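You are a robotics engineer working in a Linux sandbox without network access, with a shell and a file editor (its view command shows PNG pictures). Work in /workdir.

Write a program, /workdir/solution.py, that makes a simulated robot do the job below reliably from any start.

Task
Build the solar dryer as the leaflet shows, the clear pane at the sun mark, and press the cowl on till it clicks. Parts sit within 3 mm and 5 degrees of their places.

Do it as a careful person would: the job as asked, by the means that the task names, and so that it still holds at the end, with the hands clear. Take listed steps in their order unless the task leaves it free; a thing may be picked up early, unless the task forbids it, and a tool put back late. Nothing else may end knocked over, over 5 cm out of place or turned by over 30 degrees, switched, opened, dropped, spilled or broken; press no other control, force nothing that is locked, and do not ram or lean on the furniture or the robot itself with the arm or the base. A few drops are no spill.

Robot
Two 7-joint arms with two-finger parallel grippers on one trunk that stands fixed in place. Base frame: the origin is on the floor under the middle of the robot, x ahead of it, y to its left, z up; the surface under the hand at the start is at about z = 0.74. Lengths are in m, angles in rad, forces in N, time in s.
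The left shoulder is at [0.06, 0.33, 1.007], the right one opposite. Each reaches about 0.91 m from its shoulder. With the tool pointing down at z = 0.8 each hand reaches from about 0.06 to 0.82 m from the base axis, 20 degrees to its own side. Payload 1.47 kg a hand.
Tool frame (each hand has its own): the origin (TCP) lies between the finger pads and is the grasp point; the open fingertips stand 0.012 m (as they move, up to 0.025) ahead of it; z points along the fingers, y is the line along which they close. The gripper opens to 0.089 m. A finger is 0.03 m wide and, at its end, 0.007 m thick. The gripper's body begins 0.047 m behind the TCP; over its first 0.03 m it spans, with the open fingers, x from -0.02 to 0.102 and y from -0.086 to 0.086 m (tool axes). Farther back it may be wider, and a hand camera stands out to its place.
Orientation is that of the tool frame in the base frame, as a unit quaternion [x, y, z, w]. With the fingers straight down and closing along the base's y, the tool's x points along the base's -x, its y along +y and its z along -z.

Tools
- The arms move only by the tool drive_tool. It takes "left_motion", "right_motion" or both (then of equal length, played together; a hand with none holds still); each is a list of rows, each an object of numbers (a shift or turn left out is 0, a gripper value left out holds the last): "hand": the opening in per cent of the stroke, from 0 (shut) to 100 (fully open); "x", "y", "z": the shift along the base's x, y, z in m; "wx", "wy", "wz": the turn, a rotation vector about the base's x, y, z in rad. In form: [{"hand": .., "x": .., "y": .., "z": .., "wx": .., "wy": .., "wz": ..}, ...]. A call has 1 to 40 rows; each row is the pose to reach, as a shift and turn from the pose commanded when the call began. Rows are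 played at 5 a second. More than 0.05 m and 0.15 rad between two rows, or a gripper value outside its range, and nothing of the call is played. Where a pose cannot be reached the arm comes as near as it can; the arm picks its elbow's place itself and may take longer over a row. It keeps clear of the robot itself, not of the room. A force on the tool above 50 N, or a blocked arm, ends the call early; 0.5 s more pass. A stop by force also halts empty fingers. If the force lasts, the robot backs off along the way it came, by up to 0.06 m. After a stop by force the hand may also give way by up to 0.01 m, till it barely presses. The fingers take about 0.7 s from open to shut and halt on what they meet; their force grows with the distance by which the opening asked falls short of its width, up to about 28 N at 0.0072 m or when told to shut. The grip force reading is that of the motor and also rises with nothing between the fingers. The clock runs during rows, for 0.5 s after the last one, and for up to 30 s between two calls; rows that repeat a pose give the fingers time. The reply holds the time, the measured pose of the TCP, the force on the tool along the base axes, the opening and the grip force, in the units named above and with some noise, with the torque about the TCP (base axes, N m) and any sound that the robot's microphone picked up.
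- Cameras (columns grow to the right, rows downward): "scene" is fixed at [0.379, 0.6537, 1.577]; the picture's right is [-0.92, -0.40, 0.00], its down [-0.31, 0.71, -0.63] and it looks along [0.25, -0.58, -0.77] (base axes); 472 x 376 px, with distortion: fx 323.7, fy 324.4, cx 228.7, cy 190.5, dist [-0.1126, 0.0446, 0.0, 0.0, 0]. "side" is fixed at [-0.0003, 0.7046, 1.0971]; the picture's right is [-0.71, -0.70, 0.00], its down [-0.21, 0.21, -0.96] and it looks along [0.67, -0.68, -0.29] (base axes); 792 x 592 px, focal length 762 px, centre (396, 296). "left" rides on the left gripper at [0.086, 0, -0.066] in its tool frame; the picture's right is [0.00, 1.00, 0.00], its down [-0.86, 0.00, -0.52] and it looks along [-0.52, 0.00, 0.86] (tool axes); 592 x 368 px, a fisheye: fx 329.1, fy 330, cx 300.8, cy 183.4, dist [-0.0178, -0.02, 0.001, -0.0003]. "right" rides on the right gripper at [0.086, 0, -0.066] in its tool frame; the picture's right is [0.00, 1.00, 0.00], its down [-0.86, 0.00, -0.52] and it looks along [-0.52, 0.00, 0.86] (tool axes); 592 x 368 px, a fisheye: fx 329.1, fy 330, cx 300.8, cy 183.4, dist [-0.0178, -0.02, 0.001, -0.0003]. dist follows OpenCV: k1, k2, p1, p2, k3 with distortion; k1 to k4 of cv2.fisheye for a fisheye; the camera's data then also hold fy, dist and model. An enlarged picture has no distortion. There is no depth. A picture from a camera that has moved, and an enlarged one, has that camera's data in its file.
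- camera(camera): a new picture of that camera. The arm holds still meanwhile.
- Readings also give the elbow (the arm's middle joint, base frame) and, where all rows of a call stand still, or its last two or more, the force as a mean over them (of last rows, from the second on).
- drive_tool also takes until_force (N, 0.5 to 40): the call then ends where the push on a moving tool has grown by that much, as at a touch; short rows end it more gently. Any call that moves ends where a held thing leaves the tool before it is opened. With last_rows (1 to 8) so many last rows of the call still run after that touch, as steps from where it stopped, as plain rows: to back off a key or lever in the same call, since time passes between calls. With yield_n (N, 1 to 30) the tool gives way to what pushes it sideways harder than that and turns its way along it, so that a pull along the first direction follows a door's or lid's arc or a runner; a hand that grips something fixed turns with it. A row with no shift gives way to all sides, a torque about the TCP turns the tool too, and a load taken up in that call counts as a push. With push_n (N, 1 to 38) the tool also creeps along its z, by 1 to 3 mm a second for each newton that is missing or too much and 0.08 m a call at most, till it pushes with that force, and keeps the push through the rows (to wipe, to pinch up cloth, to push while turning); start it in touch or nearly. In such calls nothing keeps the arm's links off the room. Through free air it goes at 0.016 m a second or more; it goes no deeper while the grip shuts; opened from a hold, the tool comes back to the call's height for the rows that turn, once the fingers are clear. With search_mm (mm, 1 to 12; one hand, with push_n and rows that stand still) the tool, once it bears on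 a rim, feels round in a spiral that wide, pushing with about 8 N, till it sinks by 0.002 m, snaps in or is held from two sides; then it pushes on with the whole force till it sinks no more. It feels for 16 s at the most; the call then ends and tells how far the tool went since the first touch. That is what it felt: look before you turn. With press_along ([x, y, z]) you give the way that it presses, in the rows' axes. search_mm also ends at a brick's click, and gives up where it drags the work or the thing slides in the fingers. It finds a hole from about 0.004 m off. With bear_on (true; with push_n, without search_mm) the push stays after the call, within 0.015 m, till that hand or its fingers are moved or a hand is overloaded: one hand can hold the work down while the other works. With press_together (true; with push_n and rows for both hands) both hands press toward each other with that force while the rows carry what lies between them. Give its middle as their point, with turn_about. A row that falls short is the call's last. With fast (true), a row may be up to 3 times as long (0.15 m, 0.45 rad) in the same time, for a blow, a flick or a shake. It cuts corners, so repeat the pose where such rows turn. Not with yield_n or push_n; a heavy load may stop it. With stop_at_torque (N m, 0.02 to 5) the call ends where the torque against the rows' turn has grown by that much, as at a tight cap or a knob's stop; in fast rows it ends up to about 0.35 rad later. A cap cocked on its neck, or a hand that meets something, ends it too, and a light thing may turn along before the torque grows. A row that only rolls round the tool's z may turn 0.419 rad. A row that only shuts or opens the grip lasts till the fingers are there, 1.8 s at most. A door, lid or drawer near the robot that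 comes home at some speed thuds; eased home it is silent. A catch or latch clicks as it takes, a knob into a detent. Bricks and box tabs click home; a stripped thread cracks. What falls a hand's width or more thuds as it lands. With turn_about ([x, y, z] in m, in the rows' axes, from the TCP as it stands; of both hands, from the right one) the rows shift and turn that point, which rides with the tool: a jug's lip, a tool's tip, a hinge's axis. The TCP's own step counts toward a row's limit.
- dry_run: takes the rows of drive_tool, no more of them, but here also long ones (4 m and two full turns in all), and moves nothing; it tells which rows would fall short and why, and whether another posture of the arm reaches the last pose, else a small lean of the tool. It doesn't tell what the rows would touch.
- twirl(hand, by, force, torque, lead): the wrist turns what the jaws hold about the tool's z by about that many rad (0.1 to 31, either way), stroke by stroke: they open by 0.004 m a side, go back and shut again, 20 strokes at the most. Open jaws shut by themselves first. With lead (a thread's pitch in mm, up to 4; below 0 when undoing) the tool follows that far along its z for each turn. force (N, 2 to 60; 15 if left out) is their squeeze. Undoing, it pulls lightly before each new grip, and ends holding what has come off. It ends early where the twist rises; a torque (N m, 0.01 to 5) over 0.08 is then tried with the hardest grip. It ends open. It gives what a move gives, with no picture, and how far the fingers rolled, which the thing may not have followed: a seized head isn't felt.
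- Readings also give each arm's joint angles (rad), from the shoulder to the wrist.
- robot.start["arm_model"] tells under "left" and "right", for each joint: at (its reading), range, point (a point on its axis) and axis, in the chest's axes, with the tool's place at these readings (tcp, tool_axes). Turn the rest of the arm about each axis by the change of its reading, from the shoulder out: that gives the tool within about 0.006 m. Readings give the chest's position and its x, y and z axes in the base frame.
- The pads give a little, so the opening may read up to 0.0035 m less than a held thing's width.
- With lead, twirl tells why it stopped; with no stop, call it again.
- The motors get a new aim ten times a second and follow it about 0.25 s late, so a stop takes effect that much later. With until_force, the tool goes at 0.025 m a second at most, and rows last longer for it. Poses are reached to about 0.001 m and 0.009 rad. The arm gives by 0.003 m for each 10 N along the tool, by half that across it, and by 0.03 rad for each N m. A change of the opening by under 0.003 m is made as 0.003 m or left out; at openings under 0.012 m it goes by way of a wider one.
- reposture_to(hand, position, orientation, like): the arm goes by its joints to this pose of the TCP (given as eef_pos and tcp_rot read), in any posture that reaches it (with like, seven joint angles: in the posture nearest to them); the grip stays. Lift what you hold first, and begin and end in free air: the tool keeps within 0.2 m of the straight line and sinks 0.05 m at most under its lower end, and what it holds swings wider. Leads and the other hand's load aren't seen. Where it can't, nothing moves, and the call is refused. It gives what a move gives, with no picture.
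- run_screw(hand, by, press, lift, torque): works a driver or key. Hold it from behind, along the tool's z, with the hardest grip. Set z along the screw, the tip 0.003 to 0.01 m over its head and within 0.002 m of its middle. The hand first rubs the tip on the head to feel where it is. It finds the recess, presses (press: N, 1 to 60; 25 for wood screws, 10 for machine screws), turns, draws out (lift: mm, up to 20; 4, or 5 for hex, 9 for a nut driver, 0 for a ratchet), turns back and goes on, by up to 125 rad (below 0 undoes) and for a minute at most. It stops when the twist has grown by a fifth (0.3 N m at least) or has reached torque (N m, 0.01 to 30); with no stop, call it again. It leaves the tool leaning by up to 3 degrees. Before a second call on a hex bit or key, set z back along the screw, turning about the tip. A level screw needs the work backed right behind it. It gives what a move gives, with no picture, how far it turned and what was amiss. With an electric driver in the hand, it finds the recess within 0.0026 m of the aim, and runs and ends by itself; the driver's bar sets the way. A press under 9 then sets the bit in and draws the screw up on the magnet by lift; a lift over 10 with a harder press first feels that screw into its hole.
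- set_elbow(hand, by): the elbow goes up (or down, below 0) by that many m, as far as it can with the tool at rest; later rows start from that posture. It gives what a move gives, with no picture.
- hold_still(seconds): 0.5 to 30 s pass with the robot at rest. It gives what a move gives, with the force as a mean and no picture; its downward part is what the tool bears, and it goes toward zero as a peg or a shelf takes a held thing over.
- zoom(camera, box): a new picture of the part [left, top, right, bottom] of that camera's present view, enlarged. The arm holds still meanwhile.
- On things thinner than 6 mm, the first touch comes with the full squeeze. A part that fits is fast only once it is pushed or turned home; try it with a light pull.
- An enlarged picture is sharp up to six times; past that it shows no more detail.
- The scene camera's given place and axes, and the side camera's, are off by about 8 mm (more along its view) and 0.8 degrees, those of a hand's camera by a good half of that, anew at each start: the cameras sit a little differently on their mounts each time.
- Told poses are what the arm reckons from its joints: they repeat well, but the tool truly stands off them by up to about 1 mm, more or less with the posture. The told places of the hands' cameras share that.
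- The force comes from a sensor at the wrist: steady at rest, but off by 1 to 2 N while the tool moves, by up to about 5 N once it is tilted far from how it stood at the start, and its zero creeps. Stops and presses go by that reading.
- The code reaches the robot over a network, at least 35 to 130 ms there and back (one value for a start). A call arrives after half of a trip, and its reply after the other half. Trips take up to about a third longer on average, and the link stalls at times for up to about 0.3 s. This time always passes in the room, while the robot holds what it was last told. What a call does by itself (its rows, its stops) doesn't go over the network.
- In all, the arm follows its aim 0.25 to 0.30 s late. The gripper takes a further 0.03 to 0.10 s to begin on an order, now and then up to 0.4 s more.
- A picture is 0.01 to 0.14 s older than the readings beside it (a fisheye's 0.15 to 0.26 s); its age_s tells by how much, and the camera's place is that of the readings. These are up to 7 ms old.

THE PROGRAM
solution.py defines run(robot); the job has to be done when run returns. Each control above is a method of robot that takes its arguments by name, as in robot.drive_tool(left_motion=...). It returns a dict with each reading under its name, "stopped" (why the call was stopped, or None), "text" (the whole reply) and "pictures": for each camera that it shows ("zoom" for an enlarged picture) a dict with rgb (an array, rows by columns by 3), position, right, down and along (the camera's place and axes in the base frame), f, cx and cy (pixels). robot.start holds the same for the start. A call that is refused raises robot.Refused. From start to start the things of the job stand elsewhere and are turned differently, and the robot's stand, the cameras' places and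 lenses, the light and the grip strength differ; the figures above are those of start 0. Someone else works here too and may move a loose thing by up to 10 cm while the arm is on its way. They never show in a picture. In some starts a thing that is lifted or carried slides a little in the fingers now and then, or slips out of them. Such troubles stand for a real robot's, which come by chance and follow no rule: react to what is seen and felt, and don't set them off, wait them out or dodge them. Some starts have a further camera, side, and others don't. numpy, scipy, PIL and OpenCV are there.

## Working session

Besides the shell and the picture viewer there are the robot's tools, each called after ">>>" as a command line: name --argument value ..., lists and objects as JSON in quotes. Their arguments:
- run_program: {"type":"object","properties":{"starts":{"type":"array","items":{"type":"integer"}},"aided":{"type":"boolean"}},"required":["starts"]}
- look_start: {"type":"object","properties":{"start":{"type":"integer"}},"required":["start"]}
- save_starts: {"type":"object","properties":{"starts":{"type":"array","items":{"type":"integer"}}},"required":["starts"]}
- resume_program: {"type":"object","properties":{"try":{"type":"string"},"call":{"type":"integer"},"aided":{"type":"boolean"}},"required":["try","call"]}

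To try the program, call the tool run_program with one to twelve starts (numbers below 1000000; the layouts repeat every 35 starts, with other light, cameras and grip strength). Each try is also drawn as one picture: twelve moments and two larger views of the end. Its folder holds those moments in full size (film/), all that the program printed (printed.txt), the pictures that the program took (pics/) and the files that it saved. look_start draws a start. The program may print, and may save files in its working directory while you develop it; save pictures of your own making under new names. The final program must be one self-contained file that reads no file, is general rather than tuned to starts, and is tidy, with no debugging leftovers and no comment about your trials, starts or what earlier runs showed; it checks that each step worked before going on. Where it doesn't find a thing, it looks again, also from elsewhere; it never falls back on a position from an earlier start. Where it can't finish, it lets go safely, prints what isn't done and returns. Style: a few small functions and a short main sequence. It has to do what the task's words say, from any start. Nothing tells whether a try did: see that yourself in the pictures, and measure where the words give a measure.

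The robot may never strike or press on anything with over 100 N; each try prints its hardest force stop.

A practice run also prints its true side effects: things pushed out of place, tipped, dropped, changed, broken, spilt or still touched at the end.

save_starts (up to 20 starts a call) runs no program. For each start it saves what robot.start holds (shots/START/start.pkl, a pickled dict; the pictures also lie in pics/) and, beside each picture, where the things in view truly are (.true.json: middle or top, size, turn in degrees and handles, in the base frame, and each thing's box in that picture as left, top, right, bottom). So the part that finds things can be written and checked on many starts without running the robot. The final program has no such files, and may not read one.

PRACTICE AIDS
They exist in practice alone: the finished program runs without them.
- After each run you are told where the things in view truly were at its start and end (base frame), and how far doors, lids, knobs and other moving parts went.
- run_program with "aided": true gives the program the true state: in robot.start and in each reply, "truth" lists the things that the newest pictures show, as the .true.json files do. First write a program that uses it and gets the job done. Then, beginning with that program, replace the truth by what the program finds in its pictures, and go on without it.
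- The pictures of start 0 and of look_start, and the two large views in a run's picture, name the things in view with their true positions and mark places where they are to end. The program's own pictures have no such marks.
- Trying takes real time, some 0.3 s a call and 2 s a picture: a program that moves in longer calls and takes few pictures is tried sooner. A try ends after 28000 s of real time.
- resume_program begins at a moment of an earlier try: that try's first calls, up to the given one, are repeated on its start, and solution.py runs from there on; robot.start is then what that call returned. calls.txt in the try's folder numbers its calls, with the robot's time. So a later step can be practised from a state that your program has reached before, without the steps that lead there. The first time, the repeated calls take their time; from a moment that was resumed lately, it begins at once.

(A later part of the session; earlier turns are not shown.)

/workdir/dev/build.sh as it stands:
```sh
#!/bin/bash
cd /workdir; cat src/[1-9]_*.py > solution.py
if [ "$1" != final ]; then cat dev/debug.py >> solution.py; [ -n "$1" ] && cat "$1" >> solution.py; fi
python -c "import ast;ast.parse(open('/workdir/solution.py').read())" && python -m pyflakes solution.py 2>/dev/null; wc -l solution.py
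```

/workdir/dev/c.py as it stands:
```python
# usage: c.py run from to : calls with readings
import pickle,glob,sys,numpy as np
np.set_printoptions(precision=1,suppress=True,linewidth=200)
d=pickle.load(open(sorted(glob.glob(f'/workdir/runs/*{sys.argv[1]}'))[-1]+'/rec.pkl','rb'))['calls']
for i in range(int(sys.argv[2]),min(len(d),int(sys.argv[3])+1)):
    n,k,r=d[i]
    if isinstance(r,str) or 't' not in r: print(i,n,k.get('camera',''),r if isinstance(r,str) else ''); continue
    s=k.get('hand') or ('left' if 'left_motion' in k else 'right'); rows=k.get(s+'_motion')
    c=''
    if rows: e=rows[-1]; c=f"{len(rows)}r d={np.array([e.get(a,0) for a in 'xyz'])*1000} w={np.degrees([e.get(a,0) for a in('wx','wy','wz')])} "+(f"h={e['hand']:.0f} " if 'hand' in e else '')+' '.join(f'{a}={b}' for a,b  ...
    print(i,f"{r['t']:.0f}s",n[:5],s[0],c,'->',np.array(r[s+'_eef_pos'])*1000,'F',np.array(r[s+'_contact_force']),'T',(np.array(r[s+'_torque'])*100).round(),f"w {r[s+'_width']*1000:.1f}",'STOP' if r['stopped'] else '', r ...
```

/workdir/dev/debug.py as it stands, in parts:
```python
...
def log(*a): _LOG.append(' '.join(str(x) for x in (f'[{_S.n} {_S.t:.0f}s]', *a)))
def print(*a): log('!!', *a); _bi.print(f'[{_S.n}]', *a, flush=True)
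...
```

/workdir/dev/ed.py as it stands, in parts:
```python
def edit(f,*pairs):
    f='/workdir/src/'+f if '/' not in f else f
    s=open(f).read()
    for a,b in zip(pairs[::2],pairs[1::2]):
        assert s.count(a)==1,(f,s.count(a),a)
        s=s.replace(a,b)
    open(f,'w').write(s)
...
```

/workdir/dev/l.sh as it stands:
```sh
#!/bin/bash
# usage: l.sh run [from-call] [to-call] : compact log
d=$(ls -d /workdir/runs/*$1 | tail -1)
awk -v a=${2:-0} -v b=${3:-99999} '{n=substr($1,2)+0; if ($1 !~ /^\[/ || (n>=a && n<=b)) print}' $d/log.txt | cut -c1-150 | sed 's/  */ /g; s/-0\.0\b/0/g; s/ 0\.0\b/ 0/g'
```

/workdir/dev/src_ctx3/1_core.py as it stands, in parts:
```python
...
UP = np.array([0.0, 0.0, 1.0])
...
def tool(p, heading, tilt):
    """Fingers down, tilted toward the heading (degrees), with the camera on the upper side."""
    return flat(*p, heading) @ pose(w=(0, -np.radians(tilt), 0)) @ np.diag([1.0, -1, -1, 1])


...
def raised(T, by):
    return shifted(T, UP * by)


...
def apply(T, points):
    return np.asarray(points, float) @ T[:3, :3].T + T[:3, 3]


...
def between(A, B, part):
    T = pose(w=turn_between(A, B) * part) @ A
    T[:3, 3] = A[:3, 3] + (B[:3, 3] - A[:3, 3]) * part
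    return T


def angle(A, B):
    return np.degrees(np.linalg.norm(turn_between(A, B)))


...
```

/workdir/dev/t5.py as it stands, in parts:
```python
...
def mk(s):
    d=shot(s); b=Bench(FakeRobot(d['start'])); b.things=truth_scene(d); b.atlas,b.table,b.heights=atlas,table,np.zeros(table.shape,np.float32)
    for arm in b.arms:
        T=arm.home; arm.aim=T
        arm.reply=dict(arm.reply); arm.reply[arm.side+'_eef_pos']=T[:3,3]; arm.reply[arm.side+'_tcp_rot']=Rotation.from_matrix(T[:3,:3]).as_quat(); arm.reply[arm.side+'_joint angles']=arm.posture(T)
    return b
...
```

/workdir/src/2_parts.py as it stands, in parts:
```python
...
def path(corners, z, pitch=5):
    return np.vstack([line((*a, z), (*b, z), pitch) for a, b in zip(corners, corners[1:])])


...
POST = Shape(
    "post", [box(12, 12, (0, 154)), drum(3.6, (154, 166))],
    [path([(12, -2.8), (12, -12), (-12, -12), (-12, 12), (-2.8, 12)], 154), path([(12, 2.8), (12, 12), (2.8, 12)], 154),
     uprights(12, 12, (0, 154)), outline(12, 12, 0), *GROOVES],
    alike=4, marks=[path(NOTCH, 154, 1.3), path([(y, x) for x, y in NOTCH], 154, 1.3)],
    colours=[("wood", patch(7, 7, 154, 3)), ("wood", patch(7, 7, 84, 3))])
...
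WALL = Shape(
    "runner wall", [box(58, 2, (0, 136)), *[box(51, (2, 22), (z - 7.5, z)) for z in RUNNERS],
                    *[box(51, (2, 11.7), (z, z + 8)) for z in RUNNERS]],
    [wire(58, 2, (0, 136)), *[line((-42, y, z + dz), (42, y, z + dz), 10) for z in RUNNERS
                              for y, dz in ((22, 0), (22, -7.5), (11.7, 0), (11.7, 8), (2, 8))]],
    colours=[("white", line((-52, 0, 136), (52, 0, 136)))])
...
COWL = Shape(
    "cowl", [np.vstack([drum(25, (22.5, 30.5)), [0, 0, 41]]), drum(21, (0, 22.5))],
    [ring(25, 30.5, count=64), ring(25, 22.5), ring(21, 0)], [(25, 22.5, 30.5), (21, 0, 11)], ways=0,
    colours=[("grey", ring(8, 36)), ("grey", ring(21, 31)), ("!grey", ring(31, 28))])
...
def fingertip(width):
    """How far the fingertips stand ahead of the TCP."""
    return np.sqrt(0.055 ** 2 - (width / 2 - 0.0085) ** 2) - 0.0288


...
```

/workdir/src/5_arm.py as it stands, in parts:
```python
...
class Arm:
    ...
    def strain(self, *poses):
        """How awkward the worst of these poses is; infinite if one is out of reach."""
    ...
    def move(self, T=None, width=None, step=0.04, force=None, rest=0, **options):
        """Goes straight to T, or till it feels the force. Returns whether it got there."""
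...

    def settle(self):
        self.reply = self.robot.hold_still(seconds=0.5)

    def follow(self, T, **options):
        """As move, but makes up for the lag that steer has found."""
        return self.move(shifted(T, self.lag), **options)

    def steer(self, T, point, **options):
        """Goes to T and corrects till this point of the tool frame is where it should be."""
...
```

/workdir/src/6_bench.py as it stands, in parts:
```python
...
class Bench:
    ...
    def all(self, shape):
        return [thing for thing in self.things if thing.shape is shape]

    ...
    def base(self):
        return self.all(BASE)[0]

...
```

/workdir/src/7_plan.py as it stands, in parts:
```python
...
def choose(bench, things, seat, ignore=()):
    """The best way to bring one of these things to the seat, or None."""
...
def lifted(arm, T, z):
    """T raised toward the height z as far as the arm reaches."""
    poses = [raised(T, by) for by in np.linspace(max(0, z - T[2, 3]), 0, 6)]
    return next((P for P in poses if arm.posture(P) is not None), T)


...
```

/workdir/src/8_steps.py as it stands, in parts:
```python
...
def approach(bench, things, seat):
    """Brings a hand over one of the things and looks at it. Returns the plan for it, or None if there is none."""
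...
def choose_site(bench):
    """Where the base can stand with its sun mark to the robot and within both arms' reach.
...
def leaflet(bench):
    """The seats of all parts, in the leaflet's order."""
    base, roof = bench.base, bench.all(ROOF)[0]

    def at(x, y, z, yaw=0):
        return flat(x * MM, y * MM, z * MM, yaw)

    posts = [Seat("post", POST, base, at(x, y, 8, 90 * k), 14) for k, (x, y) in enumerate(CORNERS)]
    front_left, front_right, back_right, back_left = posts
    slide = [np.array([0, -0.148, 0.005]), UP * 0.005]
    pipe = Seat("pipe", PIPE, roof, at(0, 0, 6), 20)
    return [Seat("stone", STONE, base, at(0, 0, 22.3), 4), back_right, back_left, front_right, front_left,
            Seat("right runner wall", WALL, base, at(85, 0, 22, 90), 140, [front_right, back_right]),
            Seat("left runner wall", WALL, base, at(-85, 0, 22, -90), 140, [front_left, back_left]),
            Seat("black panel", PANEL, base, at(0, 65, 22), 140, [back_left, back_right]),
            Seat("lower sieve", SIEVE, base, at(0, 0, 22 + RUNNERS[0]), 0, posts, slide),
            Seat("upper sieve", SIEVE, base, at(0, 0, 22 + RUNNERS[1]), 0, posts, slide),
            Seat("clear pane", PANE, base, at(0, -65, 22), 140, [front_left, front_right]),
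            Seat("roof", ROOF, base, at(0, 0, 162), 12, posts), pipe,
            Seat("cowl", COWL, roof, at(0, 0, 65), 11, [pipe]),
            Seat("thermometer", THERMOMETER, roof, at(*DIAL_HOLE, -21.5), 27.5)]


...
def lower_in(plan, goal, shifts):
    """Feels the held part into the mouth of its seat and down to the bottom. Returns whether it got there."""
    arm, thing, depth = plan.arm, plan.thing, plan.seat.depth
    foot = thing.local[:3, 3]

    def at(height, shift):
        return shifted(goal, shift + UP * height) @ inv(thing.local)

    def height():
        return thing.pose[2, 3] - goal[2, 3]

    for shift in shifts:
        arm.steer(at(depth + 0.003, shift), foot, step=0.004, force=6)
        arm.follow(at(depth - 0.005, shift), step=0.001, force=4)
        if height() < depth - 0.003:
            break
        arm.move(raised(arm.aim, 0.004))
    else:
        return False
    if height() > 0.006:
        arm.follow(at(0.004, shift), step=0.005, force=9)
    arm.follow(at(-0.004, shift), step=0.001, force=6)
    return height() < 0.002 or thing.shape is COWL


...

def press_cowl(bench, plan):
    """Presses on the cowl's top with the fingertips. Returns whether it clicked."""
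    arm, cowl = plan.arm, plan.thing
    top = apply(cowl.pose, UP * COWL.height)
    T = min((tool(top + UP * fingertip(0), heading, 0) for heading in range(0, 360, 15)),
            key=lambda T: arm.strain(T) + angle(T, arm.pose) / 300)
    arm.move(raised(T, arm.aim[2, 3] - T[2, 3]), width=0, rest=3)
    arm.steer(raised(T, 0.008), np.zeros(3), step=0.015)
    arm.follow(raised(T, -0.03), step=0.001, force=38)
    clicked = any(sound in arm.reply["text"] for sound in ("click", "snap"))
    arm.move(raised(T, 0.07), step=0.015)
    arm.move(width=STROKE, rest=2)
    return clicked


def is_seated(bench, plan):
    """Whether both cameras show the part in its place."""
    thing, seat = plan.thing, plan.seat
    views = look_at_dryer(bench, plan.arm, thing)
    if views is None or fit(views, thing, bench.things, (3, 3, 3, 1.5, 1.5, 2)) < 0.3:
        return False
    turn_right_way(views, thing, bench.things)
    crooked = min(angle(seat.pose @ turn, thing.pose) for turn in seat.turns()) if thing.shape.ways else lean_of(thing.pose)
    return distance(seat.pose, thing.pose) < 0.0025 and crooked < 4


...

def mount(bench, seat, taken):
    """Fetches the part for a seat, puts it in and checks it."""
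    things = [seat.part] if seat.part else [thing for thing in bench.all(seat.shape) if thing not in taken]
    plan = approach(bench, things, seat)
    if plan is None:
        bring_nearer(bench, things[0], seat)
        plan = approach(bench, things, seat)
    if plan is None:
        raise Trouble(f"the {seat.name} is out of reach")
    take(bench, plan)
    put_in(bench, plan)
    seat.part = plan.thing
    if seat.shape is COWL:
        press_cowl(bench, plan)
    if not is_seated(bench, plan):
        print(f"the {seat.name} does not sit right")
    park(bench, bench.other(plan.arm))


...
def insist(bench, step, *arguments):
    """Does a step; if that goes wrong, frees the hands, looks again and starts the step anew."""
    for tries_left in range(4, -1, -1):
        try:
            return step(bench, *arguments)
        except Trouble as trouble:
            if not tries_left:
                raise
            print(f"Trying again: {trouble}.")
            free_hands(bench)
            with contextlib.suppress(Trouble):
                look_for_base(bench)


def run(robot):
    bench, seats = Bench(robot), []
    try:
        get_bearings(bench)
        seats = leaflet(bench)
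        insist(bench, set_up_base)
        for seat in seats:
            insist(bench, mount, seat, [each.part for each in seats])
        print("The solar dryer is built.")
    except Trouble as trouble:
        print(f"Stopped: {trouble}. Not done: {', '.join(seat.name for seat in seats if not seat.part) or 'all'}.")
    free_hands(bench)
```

```bash
cd /workdir && python dev/c.py 016_start10 517 530 | cut -c1-170; cat > dev/t7.py <<'EOF'
import sys; __name__='x'
exec(open('/workdir/dev/t5.py').read())
for s in (7,10,13,11):
    b=mk(s); site=choose_site(b)[0]; b.base.pose=site.pose
    seats=leaflet(b)
    for k,se in enumerate(seats[1:5]): t=b.all(POST)[k]; t.carrier=se.carrier; t.local=se.local
    for se in seats[5:7]:
        for w in b.all(WALL):
            p=choose(b,[w],se); print(s,se.name,round(angle(w.pose,se.pose)),p and (p.arm.side,round(p.cost,2)))
EOF
python dev/t7.py
```

```text
517 913s drive r 1r d=[-0.6 -0.7 -0.3] w=[0. 0. 0.] until_force=6 -> [ 430.3  -49.5 1018.1] F [-0.8  0.3 -0.4] T [ -3. -11.  -3.] w 49.7  
518 915s drive r 8r d=[-0.1  0.2 -7.3] w=[0. 0. 0.] until_force=4 -> [ 430.3  -49.4 1011.2] F [-1.4  0.6 -0.1] T [ -8. -19.  -6.] w 49.7  
519 916s drive r 1r d=[ 0.  0. -2.] w=[0. 0. 0.] until_force=9 -> [ 430.3  -49.3 1009.2] F [-1.2  0.5 -0.4] T [ -7. -18.  -5.] w 49.7  
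520 918s drive r 9r d=[ 0.  0. -8.] w=[0. 0. 0.] until_force=6 -> [ 429.8  -49.5 1007.3] F [-1.   0.5  0.8] T [ -7. -18.  -6.] w 49.7 STOP 
521 919s drive r 3r d=[0. 0. 0.] w=[0. 0. 0.] h=70  -> [ 429.8  -49.5 1007.4] F [-1.   0.6  0.1] T [ -7. -13.  -5.] w 61.9  
522 921s drive r 5r d=[ 0.  0. 40.] w=[0. 0. 0.]  -> [ 430.   -49.3 1047. ] F [-1.   0.3 -0.4] T [ -3. -14.  -5.] w 61.9  
523 922s drive r 2r d=[ 0.  0. 70.] w=[0. 0. 0.]  -> [ 430.6  -49.6 1116.5] F [-0.8  0.2 -0.5] T [  1. -10.  -2.] w 61.9  
524 924s drive r 6r d=[1.4 4.4 0. ] w=[-17.1   5.2   5.2] h=0  -> [ 431.7  -44.8 1117. ] F [-1.1  0.1 -0.3] T [ -2. -16.   1.] w 0.0  
525 925s drive r 5r d=[ -0.2  -0.  -72.8] w=[0. 0. 0.]  -> [ 431.5  -44.4 1044.5] F [-1.1  0.3  0. ] T [ -6. -16.   2.] w 0.0  
526 926s drive r 1r d=[-0.  -0.3 -0. ] w=[0. 0. 0.]  -> [ 431.5  -44.5 1044.6] F [-1.1  0.5 -0.1] T [ -8. -16.   2.] w 0.0  
527 927s drive r 1r d=[-0.  -0.2 -0.1] w=[0. 0. 0.]  -> [ 431.5  -44.5 1044.5] F [-0.9  0.2  0. ] T [ -3. -13.   2.] w 0.0  
528 928s drive r 1r d=[-0.  -0.2 -0. ] w=[0. 0. 0.]  -> [ 431.6  -45.7 1044.5] F [-1.1  0.9 -0.2] T [-13. -15.   2.] w 0.0  
529 936s drive r 39r d=[ -0.1   0.7 -38. ] w=[0. 0. 0.] until_force=38 -> [ 435.1  -42.  1035.3] F [-1.2 -0.2  2.4] T [-6. -9.  2.] w 0.0 STOP 
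530 938s drive r 5r d=[ 0.4  0.6 71.4] w=[0. 0. 0.]  -> [ 434.9  -41.3 1105. ] F [-1.1  0.2 -0.3] T [ -4. -15.   1.] w 0.0  
7 right runner wall 172 ('right', np.float64(0.74))
7 right runner wall 9 ('right', np.float64(0.94))
7 left runner wall 9 ('left', np.float64(0.16))
7 left runner wall 172 None
10 right runner wall 175 ('right', np.float64(0.89))
10 right runner wall 6 None
10 left runner wall 6 ('right', np.float64(0.16))
10 left runner wall 175 ('left', np.float64(0.64))
13 right runner wall 166 None
13 right runner wall 14 ('left', np.float64(0.52))
13 left runner wall 14 ('left', np.float64(0.48))
13 left runner wall 166 ('left', np.float64(0.96))
11 right runner wall 173 ('right', np.float64(1.75))
11 right runner wall 8 ('left', np.float64(0.35))
11 left runner wall 8 ('right', np.float64(0.88))
11 left runner wall 173 ('left', np.float64(0.66))
```

```bash
cd /workdir && cat > solution.py <<'EOF'
import numpy as np
np.set_printoptions(precision=1, suppress=True)
def run(robot):
    def go(dz=0, n=1, **k):
        hand = k.pop('hand', None)
        rows = [dict(z=dz*min(1,(i+1)/n), **({} if hand is None else dict(hand=hand))) for i in range(n)]
        r = robot.drive_tool(right_motion=rows, **k)
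        print(dz, k, f"{r['t']:.1f}", np.array(r['right_eef_pos'])*1000, r['right_contact_force'], r['right_width'], str(r['stopped'])[:60], [l[:150] for l in r['text'].split('\n') if not l.startswith(('t:','left','right','chest','stopped'))])
        return r
    go(hand=20, n=3)
    go(-0.02, 20, until_force=3)
    for f in (6, 10, 14, 18, 24):
        r = go(0, 10, push_n=f, yield_n=2)
        if 'snap' in r['text']: break
    go(0.05, 5)
EOF
```

```text
(no output)
```

>>> resume_program --try "016_start10" --call 527 --aided true

```text
start 10: the program ran to its end; ended at 946 s after 8 calls; force stops 0; side effects: none; picture: runs/017_start10/film.png
truly, at the start (base frame, m): dryer base middle [0.422, -0.055, 0.753], turned 84.0 degrees; heat stone middle [0.426, 0.466, 0.751], turned 26.0 degrees; grooved post middle [0.483, 0.366, 0.829], turned -85.0 degrees; grooved post middle [0.538, 0.371, 0.829], turned 95.0 degrees; grooved post middle [0.593, 0.375, 0.829], turned 5.0 degrees; grooved post middle [0.648, 0.379, 0.829], turned -85.0 degrees; runner wall middle [0.534, 0.284, 0.813], turned -175.0 degrees; runner wall middle [0.548, 0.114, 0.813], turned 5.0 degrees; black panel middle [0.539, 0.221, 0.814], turned 5.0 degrees; clear pane middle [0.543, 0.174, 0.814], turned 5.0 degrees; drying sieve middle [0.362, 0.183, 0.749], turned -81.0 degrees; drying sieve middle [0.357, -0.293, 0.749], turned -96.0 degrees; dryer roof middle [0.557, -0.314, 0.753], turned -88.0 degrees; chimney pipe middle [0.564, -0.511, 0.775], turned 3.0 degrees; stem thermometer middle [0.46, -0.516, 0.761], turned -26.0 degrees; chimney cowl middle [0.719, -0.415, 0.76], turned -115.0 degrees
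truly, at the end (base frame, m): dryer base middle [0.43, -0.045, 0.753], turned -90.0 degrees; heat stone middle [0.43, -0.045, 0.773], turned -90.0 degrees; grooved post middle [0.365, 0.04, 0.831], turned -91.0 degrees; grooved post middle [0.495, 0.04, 0.831], turned -180.0 degrees; grooved post middle [0.365, -0.13, 0.831], turned 1.0 degrees; grooved post middle [0.495, -0.13, 0.831], turned 90.0 degrees; runner wall middle [0.43, -0.12, 0.83], turned -180.0 degrees; runner wall middle [0.431, 0.029, 0.83], turned 0.0 degrees; black panel middle [0.495, -0.045, 0.83], turned -90.0 degrees; clear pane middle [0.365, -0.046, 0.83], turned -90.0 degrees; drying sieve middle [0.431, -0.046, 0.815], turned -90.0 degrees; drying sieve middle [0.431, -0.045, 0.859], turned 90.0 degrees; dryer roof middle [0.432, -0.044, 0.915], turned -90.0 degrees; chimney pipe middle [0.432, -0.044, 0.944], turned 13.0 degrees; stem thermometer middle [0.46, -0.516, 0.761], turned -26.0 degrees; chimney cowl middle [0.432, -0.044, 0.989], turned -105.0 degrees
0 {} 928.5 [ 431.4  -45.3 1044.5] [-0.8, 0.6, -0.2] 0.0179 None []
-0.02 {'until_force': 3} 932.0 [ 431.2  -45.1 1032.7] [-1.0, 0.5, 0.6] 0.0179 stopped in row 15 (right hand): the force on the tool change []
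0 {'push_n': 6, 'yield_n': 2} 934.6 [ 431.6  -44.7 1032.4] [-1.1, 0.2, 6.0] 0.0179 None []
0 {'push_n': 10, 'yield_n': 2} 937.2 [ 431.7  -44.4 1032.1] [-1.2, -0.4, 10.6] 0.0185 None []
0 {'push_n': 14, 'yield_n': 2} 939.9 [ 432.   -44.5 1031.9] [-2.3, -0.3, 15.2] 0.0187 None []
0 {'push_n': 18, 'yield_n': 2} 942.5 [ 432.2  -44.3 1031.8] [-3.2, -0.7, 18.4] 0.0192 None []
0 {'push_n': 24, 'yield_n': 2} 945.1 [ 432.   -44.8 1031.6] [-2.2, 0.1, 23.7] 0.0156 None ['heard: snap']
0.05 {} 946.4 [ 429.5  -47.1 1056.3] [-1.0, 0.5, 0.2] 0.0177 stopped in row 5 (right hand): the held thing left the tool; []
```

```bash
cd /workdir && dev/l.sh 016_start10 432 470 | cut -c1-120 | tail -24; python dev/c.py 016_start10 450 458 | cut -c1-150
```

```text
[441 779s] fit#279 roof r 0.80 d= 0.1 0 0 0 0 0
[441 779s] plan roof right cost 0.08 pick [ 556. -312. 775.] hd -73 tilt 10 put [428. -42. 936.] hd -75
[444 784s] fit#280 roof + r 0.56 d= 0 0.3 0 0 0 -0.2
[444 784s] fit#281 roof r 0.55 d= 0.3 -0.1 0 0 0 0
[446 790s] took, width 0.0445
[447 791s] way z 0.975 0.975 n 13
[450 798s] lookout 18 556.6 62.5 1054.6 180.0 29.0 40.0
[454 803s] fit#282 base + rl 0.59 d= -1.2 2.9 0 0 0 0.1
[454 803s] fit#283 base + r 0.00 d= 0 0 0 0 0 0
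[454 803s] fit#284 base + l 0.64 d= 0.3 -0.2 -1.1 0 -0.1 0
[454 803s] fit#285 post rl 0.64 d= 0.1 0.1 0 0 0 -0.1
[454 803s] fit#286 post rl 0.00 d= 0 0 0 0 0 0
[454 803s] fit#287 post rl 0.65 d= 0 -0.1 0 0 0.1 0
[454 803s] fit#288 post rl 0.82 d= 0 0.1 0 0 0 0.1
[454 803s] fit#289.. best roof 0.64 d= -0.1 0.2 0.6 -0.3 -0.1 0.2
[461 814s] IN roof True rel goal -0.4 0.4 0.4 -0.3 -0.1 0.2 F [-1. 0.3 -1.6] calls 7
[466 818s] fit#293 base + rl 0.47 d= 0.3 -0.3 0 0 0 0
[466 818s] fit#294 base + r 0.73 d= 0 0.1 0.3 0.1 0.1 -0.1
[466 818s] fit#295 base + l 0.65 d= -0.2 0.1 -1.5 -0.1 -0.3 0.1
[466 818s] fit#296 roof rl 0.67 d= 0 0 0 0.1 0 0
[466 818s] SEATED roof True 0 0.4 0.3 -0.3 -0.1 0.1
[467 823s] MOUNT pipe
[467 823s] plan pipe right cost 0.17 pick [ 561. -516. 801.] hd 60 tilt 18 put [430. -50. 970.] hd 70
[470 831s] spot pipe 0.65 564.2 -510.2 740.0 0 0 0 moved 1
450 798s drive r 3r d=[  0.   0. -12.] w=[-0. -0. -0.] until_force=6 -> [428.1 -42.  962.6] F [-0.4  0.4 -1.6] T [-4. -7.  2.] w 44.5  
451 802s repos l  -> [ 556.8   62.8 1054.8] F [-0.2 -0.5  1.4] T [ 9. -6. -1.] w 88.9  
452 803s hold_ r  -> [428.1 -42.  962.7] F [-0.5  0.2 -2. ] T [-3. -8.  3.] w 44.5  
453 zoom right 
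454 zoom left 
455 806s drive r 3r d=[  1.9  -0.2 -11.7] w=[ 0.3 -0.5 -0.2] until_force=6 -> [429.7 -42.7 951.3] F [-0.7  0.3 -1.6] T [ -4. -10.   5.] w 44.5  
456 807s drive r 1r d=[ 0.4  0.4 -0.2] w=[0. 0. 0.] until_force=6 -> [431.  -42.5 950.4] F [-0.6  0.5 -1.7] T [-7. -9.  4.] w 44.5  
457 808s drive r 1r d=[-0.6  0.2  0.5] w=[0. 0. 0.] until_force=6 -> [429.6 -41.4 950.9] F [-0.8  0.3 -1.8] T [ -4. -11.   4.] w 44.5  
458 809s drive r 1r d=[ 0.5 -0.7  0.1] w=[0. 0. 0.] until_force=6 -> [429.9 -42.6 951.4] F [-0.9  0.6 -1.8] T [ -8. -13.   4.] w 44.5  
```

```bash
cd /workdir && python - <<'EOF'
import sys; sys.path.insert(0,'dev'); from ed import *
between('8_steps.py','def press_cowl','def is_seated','''def press_cowl(arm, cowl):
    """Presses on both flanks of the cowl's tip with the fingertips, ever harder, till it clicks."""
    top, opening = apply(cowl.pose, UP * COWL.height), 0.014
    T = min((tool(top + UP * fingertip(opening), heading, 0) for heading in range(0, 360, 15)),
            key=lambda T: arm.strain(T) + angle(T, arm.pose) / 300)
    arm.move(raised(T, max(0.03, arm.aim[2, 3] - T[2, 3])), width=opening, rest=3)
    arm.steer(raised(T, 0.008), np.zeros(3), step=0.015)
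    touched = not arm.follow(raised(T, -0.008), step=0.001, force=3)
    clicked = touched and any(arm.push(force) for force in (12, 20, 28, 38))
    arm.move(raised(arm.aim, 0.002), width=2 * opening, rest=2)
    arm.move(lifted(arm, arm.aim, arm.aim[2, 3] + 0.08), step=0.015)
    return clicked


''')
edit('5_arm.py','''    def settle(self):''','''    def push(self, force):
        """Pushes along the tool with this force. Returns whether something clicked."""
        self.reply = self.robot.drive_tool(**{f"{self.side}_motion": [{"z": 0.0}] * 10}, push_n=force, yield_n=2)
        self.aim = self.pose
        return "click" in self.reply["text"] or "snap" in self.reply["text"]

    def settle(self):''')
edit('8_steps.py','''at(0, 0, 65), 11, [pipe])''','''at(0, 0, 66.5), 9.5, [pipe])''',
'''    return height() < 0.002 or thing.shape is COWL''','''    return height() < (0.004 if thing.shape is COWL else 0.002)''',
'''        press_cowl(bench, plan)
''','''        press_cowl(plan.arm, plan.thing) or print("no click")
''',
'''def mount(bench, seat, taken):
    """Fetches the part for a seat, puts it in and checks it."""
    things = [seat.part] if seat.part else [thing for thing in bench.all(seat.shape) if thing not in taken]
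''','''def candidates(bench, seat, seats):
    """The parts that may go to this seat. Of the last two of a kind, the other one has to reach the other seat."""
    free = [thing for thing in bench.all(seat.shape) if thing not in [each.part for each in seats]]
    later = [each for each in seats if each.shape is seat.shape and each is not seat and not each.part]
    if len(later) == 1:
        return [thing for thing, other in (free, free[::-1]) if choose(bench, [other], later[0])] or free
    return free


def mount(bench, seat, seats):
    """Fetches the part for a seat, puts it in and checks it."""
    things = [seat.part] if seat.part else candidates(bench, seat, seats)
''','''insist(bench, mount, seat, [each.part for each in seats])''','''insist(bench, mount, seat, seats)''',
'''range(4, -1, -1)''','''range(2, -1, -1)''')
EOF
dev/build.sh
```

```text
1672 solution.py
```

>>> run_program --starts '[2,3,5,6,7,8,9,12]' --aided true

```text
start 2: the program ran to its end; ended at 1038 s after 589 calls; force stops 0; side effects: none; picture: runs/018_start2/film.png
truly, at the start (base frame, m): dryer base middle [0.629, -0.103, 0.753], turned -82.0 degrees; heat stone middle [0.751, 0.387, 0.751], turned -95.0 degrees; grooved post middle [0.502, 0.3, 0.829], turned -90.0 degrees; grooved post middle [0.558, 0.3, 0.829], turned 90.0 degrees; grooved post middle [0.612, 0.3, 0.829], turned 0.0 degrees; grooved post middle [0.667, 0.3, 0.829], turned -90.0 degrees; runner wall middle [0.632, 0.23, 0.813], turned -168.0 degrees; runner wall middle [0.669, 0.063, 0.813], turned 12.0 degrees; black panel middle [0.646, 0.168, 0.814], turned 12.0 degrees; clear pane middle [0.656, 0.121, 0.814], turned 12.0 degrees; drying sieve middle [0.445, 0.147, 0.749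], turned -75.0 degrees; drying sieve middle [0.414, -0.309, 0.749], turned -76.0 degrees; dryer roof middle [0.61, -0.356, 0.753], turned -87.0 degrees; chimney pipe middle [0.455, -0.537, 0.775], turned 65.0 degrees; stem thermometer middle [0.879, -0.461, 0.761], turned 160.0 degrees; chimney cowl middle [0.328, -0.509, 0.76], turned 40.0 degrees
truly, at the end (base frame, m): dryer base middle [0.505, -0.091, 0.753], turned -100.0 degrees; grooved post middle [0.584, -0.018, 0.831], turned 170.0 degrees; grooved post middle [0.456, 0.004, 0.831], turned -100.0 degrees; grooved post middle [0.427, -0.163, 0.831], turned -10.0 degrees; grooved post middle [0.555, -0.186, 0.831], turned 80.0 degrees; runner wall middle [0.492, -0.165, 0.83], turned 170.0 degrees; runner wall middle [0.518, -0.017, 0.83], turned -10.0 degrees; black panel middle [0.57, -0.102, 0.83], turned -100.0 degrees; clear pane middle [0.442, -0.08, 0.83], turned 80.0 degrees; drying sieve middle [0.506, -0.091, 0.815], turned -100.0 degrees; drying sieve middle [0.505, -0.092, 0.859], turned -100.0 degrees; dryer roof middle [0.506, -0.091, 0.915], turned -100.0 degrees; chimney pipe middle [0.506, -0.091, 0.944], turned 88.0 degrees; stem thermometer middle [0.519, -0.353, 0.752], turned 110.0 degrees; chimney cowl middle [0.506, -0.091, 0.989], turned 40.0 degrees; thermometer holder middle [0.44, -0.465, 0.756], turned -90.0 degrees
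[555] Trying again: the thermometer has moved.
[566] Trying again: the thermometer has moved.
[589] Stopped: the thermometer was not found. Not done: thermometer.

start 3: the program ran to its end; ended at 1388 s after 828 calls; force stops 0; side effects: none; picture: runs/018_start3/film.png
truly, at the start (base frame, m): dryer base middle [0.565, 0.015, 0.753], turned 2.0 degrees; heat stone middle [0.446, 0.465, 0.751], turned -83.0 degrees; grooved post middle [0.621, 0.392, 0.829], turned -83.0 degrees; grooved post middle [0.675, 0.398, 0.829], turned 97.0 degrees; grooved post middle [0.73, 0.405, 0.829], turned 7.0 degrees; grooved post middle [0.785, 0.411, 0.829], turned -83.0 degrees; runner wall middle [0.672, 0.316, 0.813], turned -175.0 degrees; runner wall middle [0.688, 0.146, 0.813], turned 5.0 degrees; black panel middle [0.678, 0.254, 0.814], turned 5.0 degrees; clear pane middle [0.682, 0.206, 0.814], turned 5.0 degrees; drying sieve middle [0.491, 0.219, 0.749], turned -70.0 degrees; drying sieve middle [0.455, -0.186, 0.749], turned 84.0 degrees; dryer roof middle [0.644, -0.226, 0.753], turned -97.0 degrees; chimney pipe middle [0.816, -0.499, 0.775], turned 62.0 degrees; stem thermometer middle [0.578, -0.389, 0.761], turned 179.0 degrees; chimney cowl middle [0.656, -0.438, 0.76], turned -3.0 degrees
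truly, at the end (base frame, m): dryer base middle [0.49, 0.03, 0.753], turned -90.0 degrees; heat stone middle [0.491, 0.03, 0.773], turned -90.0 degrees; grooved post middle [0.425, -0.055, 0.831], turned 0.0 degrees; grooved post middle [0.554, 0.115, 0.831], turned -180.0 degrees; grooved post middle [0.555, -0.054, 0.831], turned 90.0 degrees; grooved post middle [0.425, 0.115, 0.831], turned -90.0 degrees; runner wall middle [0.49, -0.044, 0.83], turned -180.0 degrees; runner wall middle [0.49, 0.105, 0.83], turned 0.0 degrees; black panel middle [0.554, 0.03, 0.83], turned -90.0 degrees; clear pane middle [0.425, 0.03, 0.83], turned -90.0 degrees; drying sieve middle [0.491, 0.03, 0.815], turned -89.0 degrees; drying sieve middle [0.491, 0.03, 0.859], turned 90.0 degrees; dryer roof middle [0.491, 0.03, 0.915], turned -90.0 degrees; chimney pipe middle [0.816, -0.499, 0.775], turned 62.0 degrees; stem thermometer middle [0.578, -0.389, 0.761], turned 179.0 degrees; chimney cowl middle [0.656, -0.438, 0.76], turned -3.0 degrees
[106] Trying again: the stone has moved.
[618] Trying again: the pipe could not be made out.
[723] Trying again: the pipe could not be made out.
[828] Stopped: the pipe could not be made out. Not done: pipe, cowl, thermometer.

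start 5: the program ran to its end; ended at 338 s after 190 calls; force stops 0; side effects: dryer post holder tipped; picture: runs/018_start5/film.png
truly, at the start (base frame, m): dryer base middle [0.689, -0.14, 0.753], turned 81.0 degrees; heat stone middle [0.868, 0.334, 0.751], turned -166.0 degrees; grooved post middle [0.51, 0.3, 0.829], turned -66.0 degrees; grooved post middle [0.56, 0.322, 0.829], turned 114.0 degrees; grooved post middle [0.61, 0.345, 0.829], turned 24.0 degrees; grooved post middle [0.66, 0.367, 0.829], turned -66.0 degrees; runner wall middle [0.685, 0.222, 0.813], turned -170.0 degrees; runner wall middle [0.714, 0.053, 0.813], turned 10.0 degrees; black panel middle [0.696, 0.159, 0.814], turned 10.0 degrees; clear pane middle [0.704, 0.112, 0.814], turned 10.0 degrees; drying sieve middle [0.512, 0.085, 0.749], turned -92.0 degrees; drying sieve middle [0.492, -0.307, 0.749], turned -79.0 degrees; dryer roof middle [0.913, -0.383, 0.753], turned 85.0 degrees; chimney pipe middle [0.625, -0.536, 0.775], turned -72.0 degrees; stem thermometer middle [0.51, -0.545, 0.761], turned -159.0 degrees; chimney cowl middle [0.7, -0.335, 0.76], turned 139.0 degrees
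truly, at the end (base frame, m): dryer base middle [0.521, -0.044, 0.753], turned -90.0 degrees; heat stone middle [0.521, -0.045, 0.773], turned 91.0 degrees; grooved post middle [0.442, 0.412, 0.752], turned -152.0 degrees; grooved post middle [0.508, 0.44, 0.752], turned -157.0 degrees; grooved post middle [0.56, 0.457, 0.757], turned 25.0 degrees; grooved post middle [0.61, 0.477, 0.758], turned 115.0 degrees; runner wall middle [0.685, 0.222, 0.813], turned -170.0 degrees; runner wall middle [0.714, 0.053, 0.813], turned 10.0 degrees; black panel middle [0.696, 0.159, 0.814], turned 10.0 degrees; clear pane middle [0.704, 0.112, 0.814], turned 10.0 degrees; drying sieve middle [0.526, 0.466, 0.777], turned -137.0 degrees; drying sieve middle [0.492, -0.307, 0.749], turned -79.0 degrees; dryer roof middle [0.913, -0.383, 0.753], turned 85.0 degrees; chimney pipe middle [0.625, -0.536, 0.775], turned -72.0 degrees; stem thermometer middle [0.51, -0.545, 0.761], turned -159.0 degrees; chimney cowl middle [0.7, -0.335, 0.76], turned 139.0 degrees
[152] Trying again: the post was not found.
[171] Trying again: the post was not found.
[190] Stopped: the post was not found. Not done: post, post, post, post, right runner wall, left runner wall, black panel, lower sieve, upper sieve, clear pane, roof, pipe, cowl, thermometer.

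start 6: the program ran to its end; ended at 1171 s after 669 calls; force stops 0; side effects: none; picture: runs/018_start6/film.png
truly, at the start (base frame, m): dryer base middle [0.696, -0.042, 0.753], turned -91.0 degrees; heat stone middle [0.76, 0.474, 0.751], turned -13.0 degrees; grooved post middle [0.599, 0.356, 0.829], turned -91.0 degrees; grooved post middle [0.654, 0.356, 0.829], turned 89.0 degrees; grooved post middle [0.709, 0.355, 0.829], turned -1.0 degrees; grooved post middle [0.764, 0.355, 0.829], turned -91.0 degrees; runner wall middle [0.701, 0.279, 0.813], turned 174.0 degrees; runner wall middle [0.684, 0.109, 0.813], turned -6.0 degrees; black panel middle [0.695, 0.216, 0.814], turned -6.0 degrees; clear pane middle [0.69, 0.169, 0.814], turned -6.0 degrees; drying sieve middle [0.509, 0.128, 0.749], turned -83.0 degrees; drying sieve middle [0.511, -0.156, 0.749], turned 179.0 degrees; dryer roof middle [0.711, -0.304, 0.753], turned 86.0 degrees; chimney pipe middle [0.718, -0.482, 0.775], turned 113.0 degrees; stem thermometer middle [0.475, -0.338, 0.76], turned 23.0 degrees; chimney cowl middle [0.633, -0.477, 0.76], turned -53.0 degrees
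truly, at the end (base frame, m): dryer base middle [0.52, -0.044, 0.753], turned -90.0 degrees; heat stone middle [0.52, -0.044, 0.773], turned -91.0 degrees; grooved post middle [0.586, 0.04, 0.831], turned -180.0 degrees; grooved post middle [0.585, -0.13, 0.831], turned 90.0 degrees; grooved post middle [0.455, -0.129, 0.831], turned 0.0 degrees; grooved post middle [0.456, 0.041, 0.831], turned -90.0 degrees; runner wall middle [0.521, -0.12, 0.83], turned 180.0 degrees; runner wall middle [0.521, 0.03, 0.83], turned 0.0 degrees; black panel middle [0.586, -0.045, 0.83], turned -90.0 degrees; clear pane middle [0.456, -0.045, 0.83], turned -90.0 degrees; drying sieve middle [0.521, -0.045, 0.815], turned -90.0 degrees; drying sieve middle [0.52, -0.045, 0.859], turned 90.0 degrees; dryer roof middle [0.52, -0.043, 0.915], turned -90.0 degrees; chimney pipe middle [0.52, -0.043, 0.944], turned 122.0 degrees; stem thermometer middle [0.48, -0.338, 0.76], turned 24.0 degrees; chimney cowl middle [0.52, -0.043, 0.989], turned -44.0 degrees
[602] Trying again: the thermometer has moved.
[634] Trying again: the thermometer was not gripped.
[666] Stopped: the thermometer was not gripped. Not done: thermometer.

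start 7: the program ran to its end; ended at 905 s after 497 calls; force stops 0; side effects: none; picture: runs/018_start7/film.png
truly, at the start (base frame, m): dryer base middle [0.578, -0.117, 0.753], turned -95.0 degrees; heat stone middle [0.33, 0.265, 0.751], turned -111.0 degrees; grooved post middle [0.417, 0.308, 0.829], turned -68.0 degrees; grooved post middle [0.468, 0.328, 0.829], turned 112.0 degrees; grooved post middle [0.519, 0.349, 0.829], turned 22.0 degrees; grooved post middle [0.57, 0.37, 0.829], turned -68.0 degrees; runner wall middle [0.546, 0.233, 0.813], turned -177.0 degrees; runner wall middle [0.554, 0.062, 0.813], turned 3.0 degrees; black panel middle [0.549, 0.17, 0.814], turned 3.0 degrees; clear pane middle [0.552, 0.122, 0.814], turned 3.0 degrees; drying sieve middle [0.359, 0.112, 0.749], turned 24.0 degrees; drying sieve middle [0.367, -0.157, 0.749], turned 116.0 degrees; dryer roof middle [0.57, -0.397, 0.753], turned -88.0 degrees; chimney pipe middle [0.348, -0.366, 0.775], turned -170.0 degrees; stem thermometer middle [0.399, -0.527, 0.761], turned 173.0 degrees; chimney cowl middle [0.753, -0.557, 0.76], turned 139.0 degrees
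truly, at the end (base frame, m): dryer base middle [0.578, -0.117, 0.753], turned -95.0 degrees; heat stone middle [0.578, -0.117, 0.773], turned -95.0 degrees; grooved post middle [0.65, -0.038, 0.831], turned 175.0 degrees; grooved post middle [0.521, -0.027, 0.831], turned -95.0 degrees; grooved post middle [0.506, -0.196, 0.831], turned -5.0 degrees; grooved post middle [0.636, -0.207, 0.831], turned 85.0 degrees; runner wall middle [0.572, -0.191, 0.83], turned 175.0 degrees; runner wall middle [0.585, -0.042, 0.83], turned -5.0 degrees; black panel middle [0.643, -0.122, 0.83], turned 85.0 degrees; clear pane middle [0.513, -0.112, 0.83], turned 85.0 degrees; drying sieve middle [0.579, -0.116, 0.859], turned 85.0 degrees; drying sieve middle [0.579, -0.116, 0.815], turned 85.0 degrees; dryer roof middle [0.578, -0.116, 0.915], turned -95.0 degrees; chimney pipe middle [0.442, -0.339, 0.757], turned 107.0 degrees; stem thermometer middle [0.399, -0.527, 0.761], turned 173.0 degrees; chimney cowl middle [0.753, -0.557, 0.76], turned 139.0 degrees
[449] Trying again: the pipe slipped out.
[478] Trying again: the pipe was not found.
[497] Stopped: the pipe was not found. Not done: pipe, cowl, thermometer.

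start 8: the program ran to its end; ended at 486 s after 285 calls; force stops 0; side effects: dryer post2 on the floor; picture: runs/018_start8/film.png
truly, at the start (base frame, m): dryer base middle [0.647, -0.099, 0.753], turned -90.0 degrees; heat stone middle [0.485, -0.063, 0.751], turned -51.0 degrees; grooved post middle [0.66, 0.351, 0.829], turned -107.0 degrees; grooved post middle [0.713, 0.335, 0.829], turned 73.0 degrees; grooved post middle [0.765, 0.319, 0.829], turned -17.0 degrees; grooved post middle [0.818, 0.303, 0.829], turned -107.0 degrees; runner wall middle [0.711, 0.229, 0.813], turned 175.0 degrees; runner wall middle [0.697, 0.058, 0.813], turned -5.0 degrees; black panel middle [0.705, 0.166, 0.814], turned -5.0 degrees; clear pane middle [0.702, 0.118, 0.814], turned -5.0 degrees; drying sieve middle [0.528, 0.136, 0.749], turned 3.0 degrees; drying sieve middle [0.503, -0.343, 0.749], turned -92.0 degrees; dryer roof middle [0.715, -0.361, 0.753], turned -79.0 degrees; chimney pipe middle [0.837, -0.53, 0.775], turned 45.0 degrees; stem thermometer middle [0.519, -0.22, 0.761], turned 12.0 degrees; chimney cowl middle [0.591, -0.615, 0.76], turned 28.0 degrees
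truly, at the end (base frame, m): dryer base middle [0.52, -0.06, 0.753], turned -90.0 degrees; heat stone middle [0.52, -0.061, 0.773], turned 90.0 degrees; grooved post middle [0.585, -0.145, 0.831], turned 90.0 degrees; grooved post middle [0.585, 0.025, 0.831], turned 180.0 degrees; grooved post middle [0.32, -0.206, 0.012], turned -40.0 degrees; grooved post middle [0.818, 0.303, 0.829], turned -107.0 degrees; runner wall middle [0.711, 0.229, 0.813], turned 175.0 degrees; runner wall middle [0.697, 0.058, 0.813], turned -5.0 degrees; black panel middle [0.705, 0.166, 0.814], turned -5.0 degrees; clear pane middle [0.702, 0.118, 0.814], turned -5.0 degrees; drying sieve middle [0.528, 0.136, 0.749], turned 3.0 degrees; drying sieve middle [0.503, -0.343, 0.749], turned -92.0 degrees; dryer roof middle [0.715, -0.361, 0.753], turned -79.0 degrees; chimney pipe middle [0.837, -0.53, 0.775], turned 45.0 degrees; stem thermometer middle [0.479, -0.439, 0.759], turned -70.0 degrees; chimney cowl middle [0.591, -0.615, 0.76], turned 28.0 degrees
[216] Trying again: the post slipped out.
[255] Trying again: the post was not gripped.
[283] Stopped: the post was not gripped. Not done: post, post, right runner wall, left runner wall, black panel, lower sieve, upper sieve, clear pane, roof, pipe, cowl, thermometer.

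start 9: the program ran to its end; ended at 1120 s after 611 calls; force stops 1, the hardest at 50 N; side effects: none; picture: runs/018_start9/film.png
truly, at the start (base frame, m): dryer base middle [0.692, -0.139, 0.753], turned -94.0 degrees; heat stone middle [0.417, 0.207, 0.751], turned -1.0 degrees; grooved post middle [0.469, 0.277, 0.829], turned -83.0 degrees; grooved post middle [0.524, 0.284, 0.829], turned 97.0 degrees; grooved post middle [0.578, 0.29, 0.829], turned 7.0 degrees; grooved post middle [0.633, 0.297, 0.829], turned -83.0 degrees; runner wall middle [0.669, 0.187, 0.813], turned -180.0 degrees; runner wall middle [0.67, 0.016, 0.813], turned 0.0 degrees; black panel middle [0.67, 0.124, 0.814], turned 0.0 degrees; clear pane middle [0.67, 0.076, 0.814], turned 0.0 degrees; drying sieve middle [0.455, -0.011, 0.749], turned -94.0 degrees; drying sieve middle [0.502, -0.272, 0.749], turned -88.0 degrees; dryer roof middle [0.683, -0.42, 0.753], turned 91.0 degrees; chimney pipe middle [0.574, -0.606, 0.775], turned 141.0 degrees; stem thermometer middle [0.539, -0.398, 0.761], turned 63.0 degrees; chimney cowl middle [0.445, -0.603, 0.76], turned 136.0 degrees
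truly, at the end (base frame, m): dryer base middle [0.475, -0.105, 0.753], turned -90.0 degrees; heat stone middle [0.476, -0.104, 0.773], turned 90.0 degrees; grooved post middle [0.41, -0.19, 0.831], turned 0.0 degrees; grooved post middle [0.411, -0.02, 0.831], turned -92.0 degrees; grooved post middle [0.541, -0.02, 0.831], turned 180.0 degrees; grooved post middle [0.541, -0.19, 0.831], turned 90.0 degrees; runner wall middle [0.476, -0.18, 0.83], turned -180.0 degrees; runner wall middle [0.476, -0.03, 0.83], turned 0.0 degrees; black panel middle [0.541, -0.105, 0.83], turned -90.0 degrees; clear pane middle [0.41, -0.105, 0.83], turned -90.0 degrees; drying sieve middle [0.476, -0.105, 0.815], turned -90.0 degrees; drying sieve middle [0.477, -0.105, 0.859], turned -90.0 degrees; dryer roof middle [0.475, -0.103, 0.915], turned -90.0 degrees; chimney pipe middle [0.476, -0.104, 0.944], turned 151.0 degrees; stem thermometer middle [0.445, -0.163, 0.901], turned -90.0 degrees; chimney cowl middle [0.476, -0.104, 0.989], turned 146.0 degrees
[218] Trying again: the post has moved.
[608] The solar dryer is built.

start 12: the program ran to its end; ended at 1169 s after 676 calls; force stops 0; side effects: none; picture: runs/018_start12/film.png
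truly, at the start (base frame, m): dryer base middle [0.645, 0.0, 0.753], turned -90.0 degrees; heat stone middle [0.425, 0.275, 0.751], turned 54.0 degrees; grooved post middle [0.552, 0.4, 0.829], turned -90.0 degrees; grooved post middle [0.608, 0.4, 0.829], turned 90.0 degrees; grooved post middle [0.662, 0.4, 0.829], turned 0.0 degrees; grooved post middle [0.717, 0.4, 0.829], turned -90.0 degrees; runner wall middle [0.56, 0.322, 0.813], turned -166.0 degrees; runner wall middle [0.601, 0.155, 0.813], turned 14.0 degrees; black panel middle [0.575, 0.26, 0.814], turned 14.0 degrees; clear pane middle [0.586, 0.214, 0.814], turned 14.0 degrees; drying sieve middle [0.639, 0.514, 0.749], turned -174.0 degrees; drying sieve middle [0.464, -0.249, 0.749], turned -87.0 degrees; dryer roof middle [0.668, -0.27, 0.753], turned -91.0 degrees; chimney pipe middle [0.788, -0.426, 0.775], turned 17.0 degrees; stem thermometer middle [0.506, -0.458, 0.761], turned 155.0 degrees; chimney cowl middle [0.65, -0.537, 0.76], turned 31.0 degrees
truly, at the end (base frame, m): dryer base middle [0.505, -0.014, 0.753], turned -90.0 degrees; heat stone middle [0.505, -0.014, 0.773], turned 90.0 degrees; grooved post middle [0.44, 0.071, 0.831], turned -90.0 degrees; grooved post middle [0.44, -0.099, 0.831], turned 0.0 degrees; grooved post middle [0.57, 0.071, 0.831], turned 180.0 degrees; grooved post middle [0.57, -0.099, 0.831], turned 90.0 degrees; runner wall middle [0.504, -0.089, 0.83], turned -180.0 degrees; runner wall middle [0.506, 0.06, 0.83], turned 0.0 degrees; black panel middle [0.57, -0.014, 0.83], turned -90.0 degrees; clear pane middle [0.44, -0.014, 0.83], turned -90.0 degrees; drying sieve middle [0.505, -0.015, 0.859], turned 90.0 degrees; drying sieve middle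 [0.506, -0.015, 0.815], turned -90.0 degrees; dryer roof middle [0.505, -0.014, 0.915], turned -90.0 degrees; chimney pipe middle [0.505, -0.013, 0.944], turned 26.0 degrees; stem thermometer middle [0.475, -0.073, 0.901], turned -90.0 degrees; chimney cowl middle [0.505, -0.013, 0.989], turned 41.0 degrees
[235] Trying again: the post could not be made out.
[284] Trying again: the post has moved.
[673] The solar dryer is built.
```

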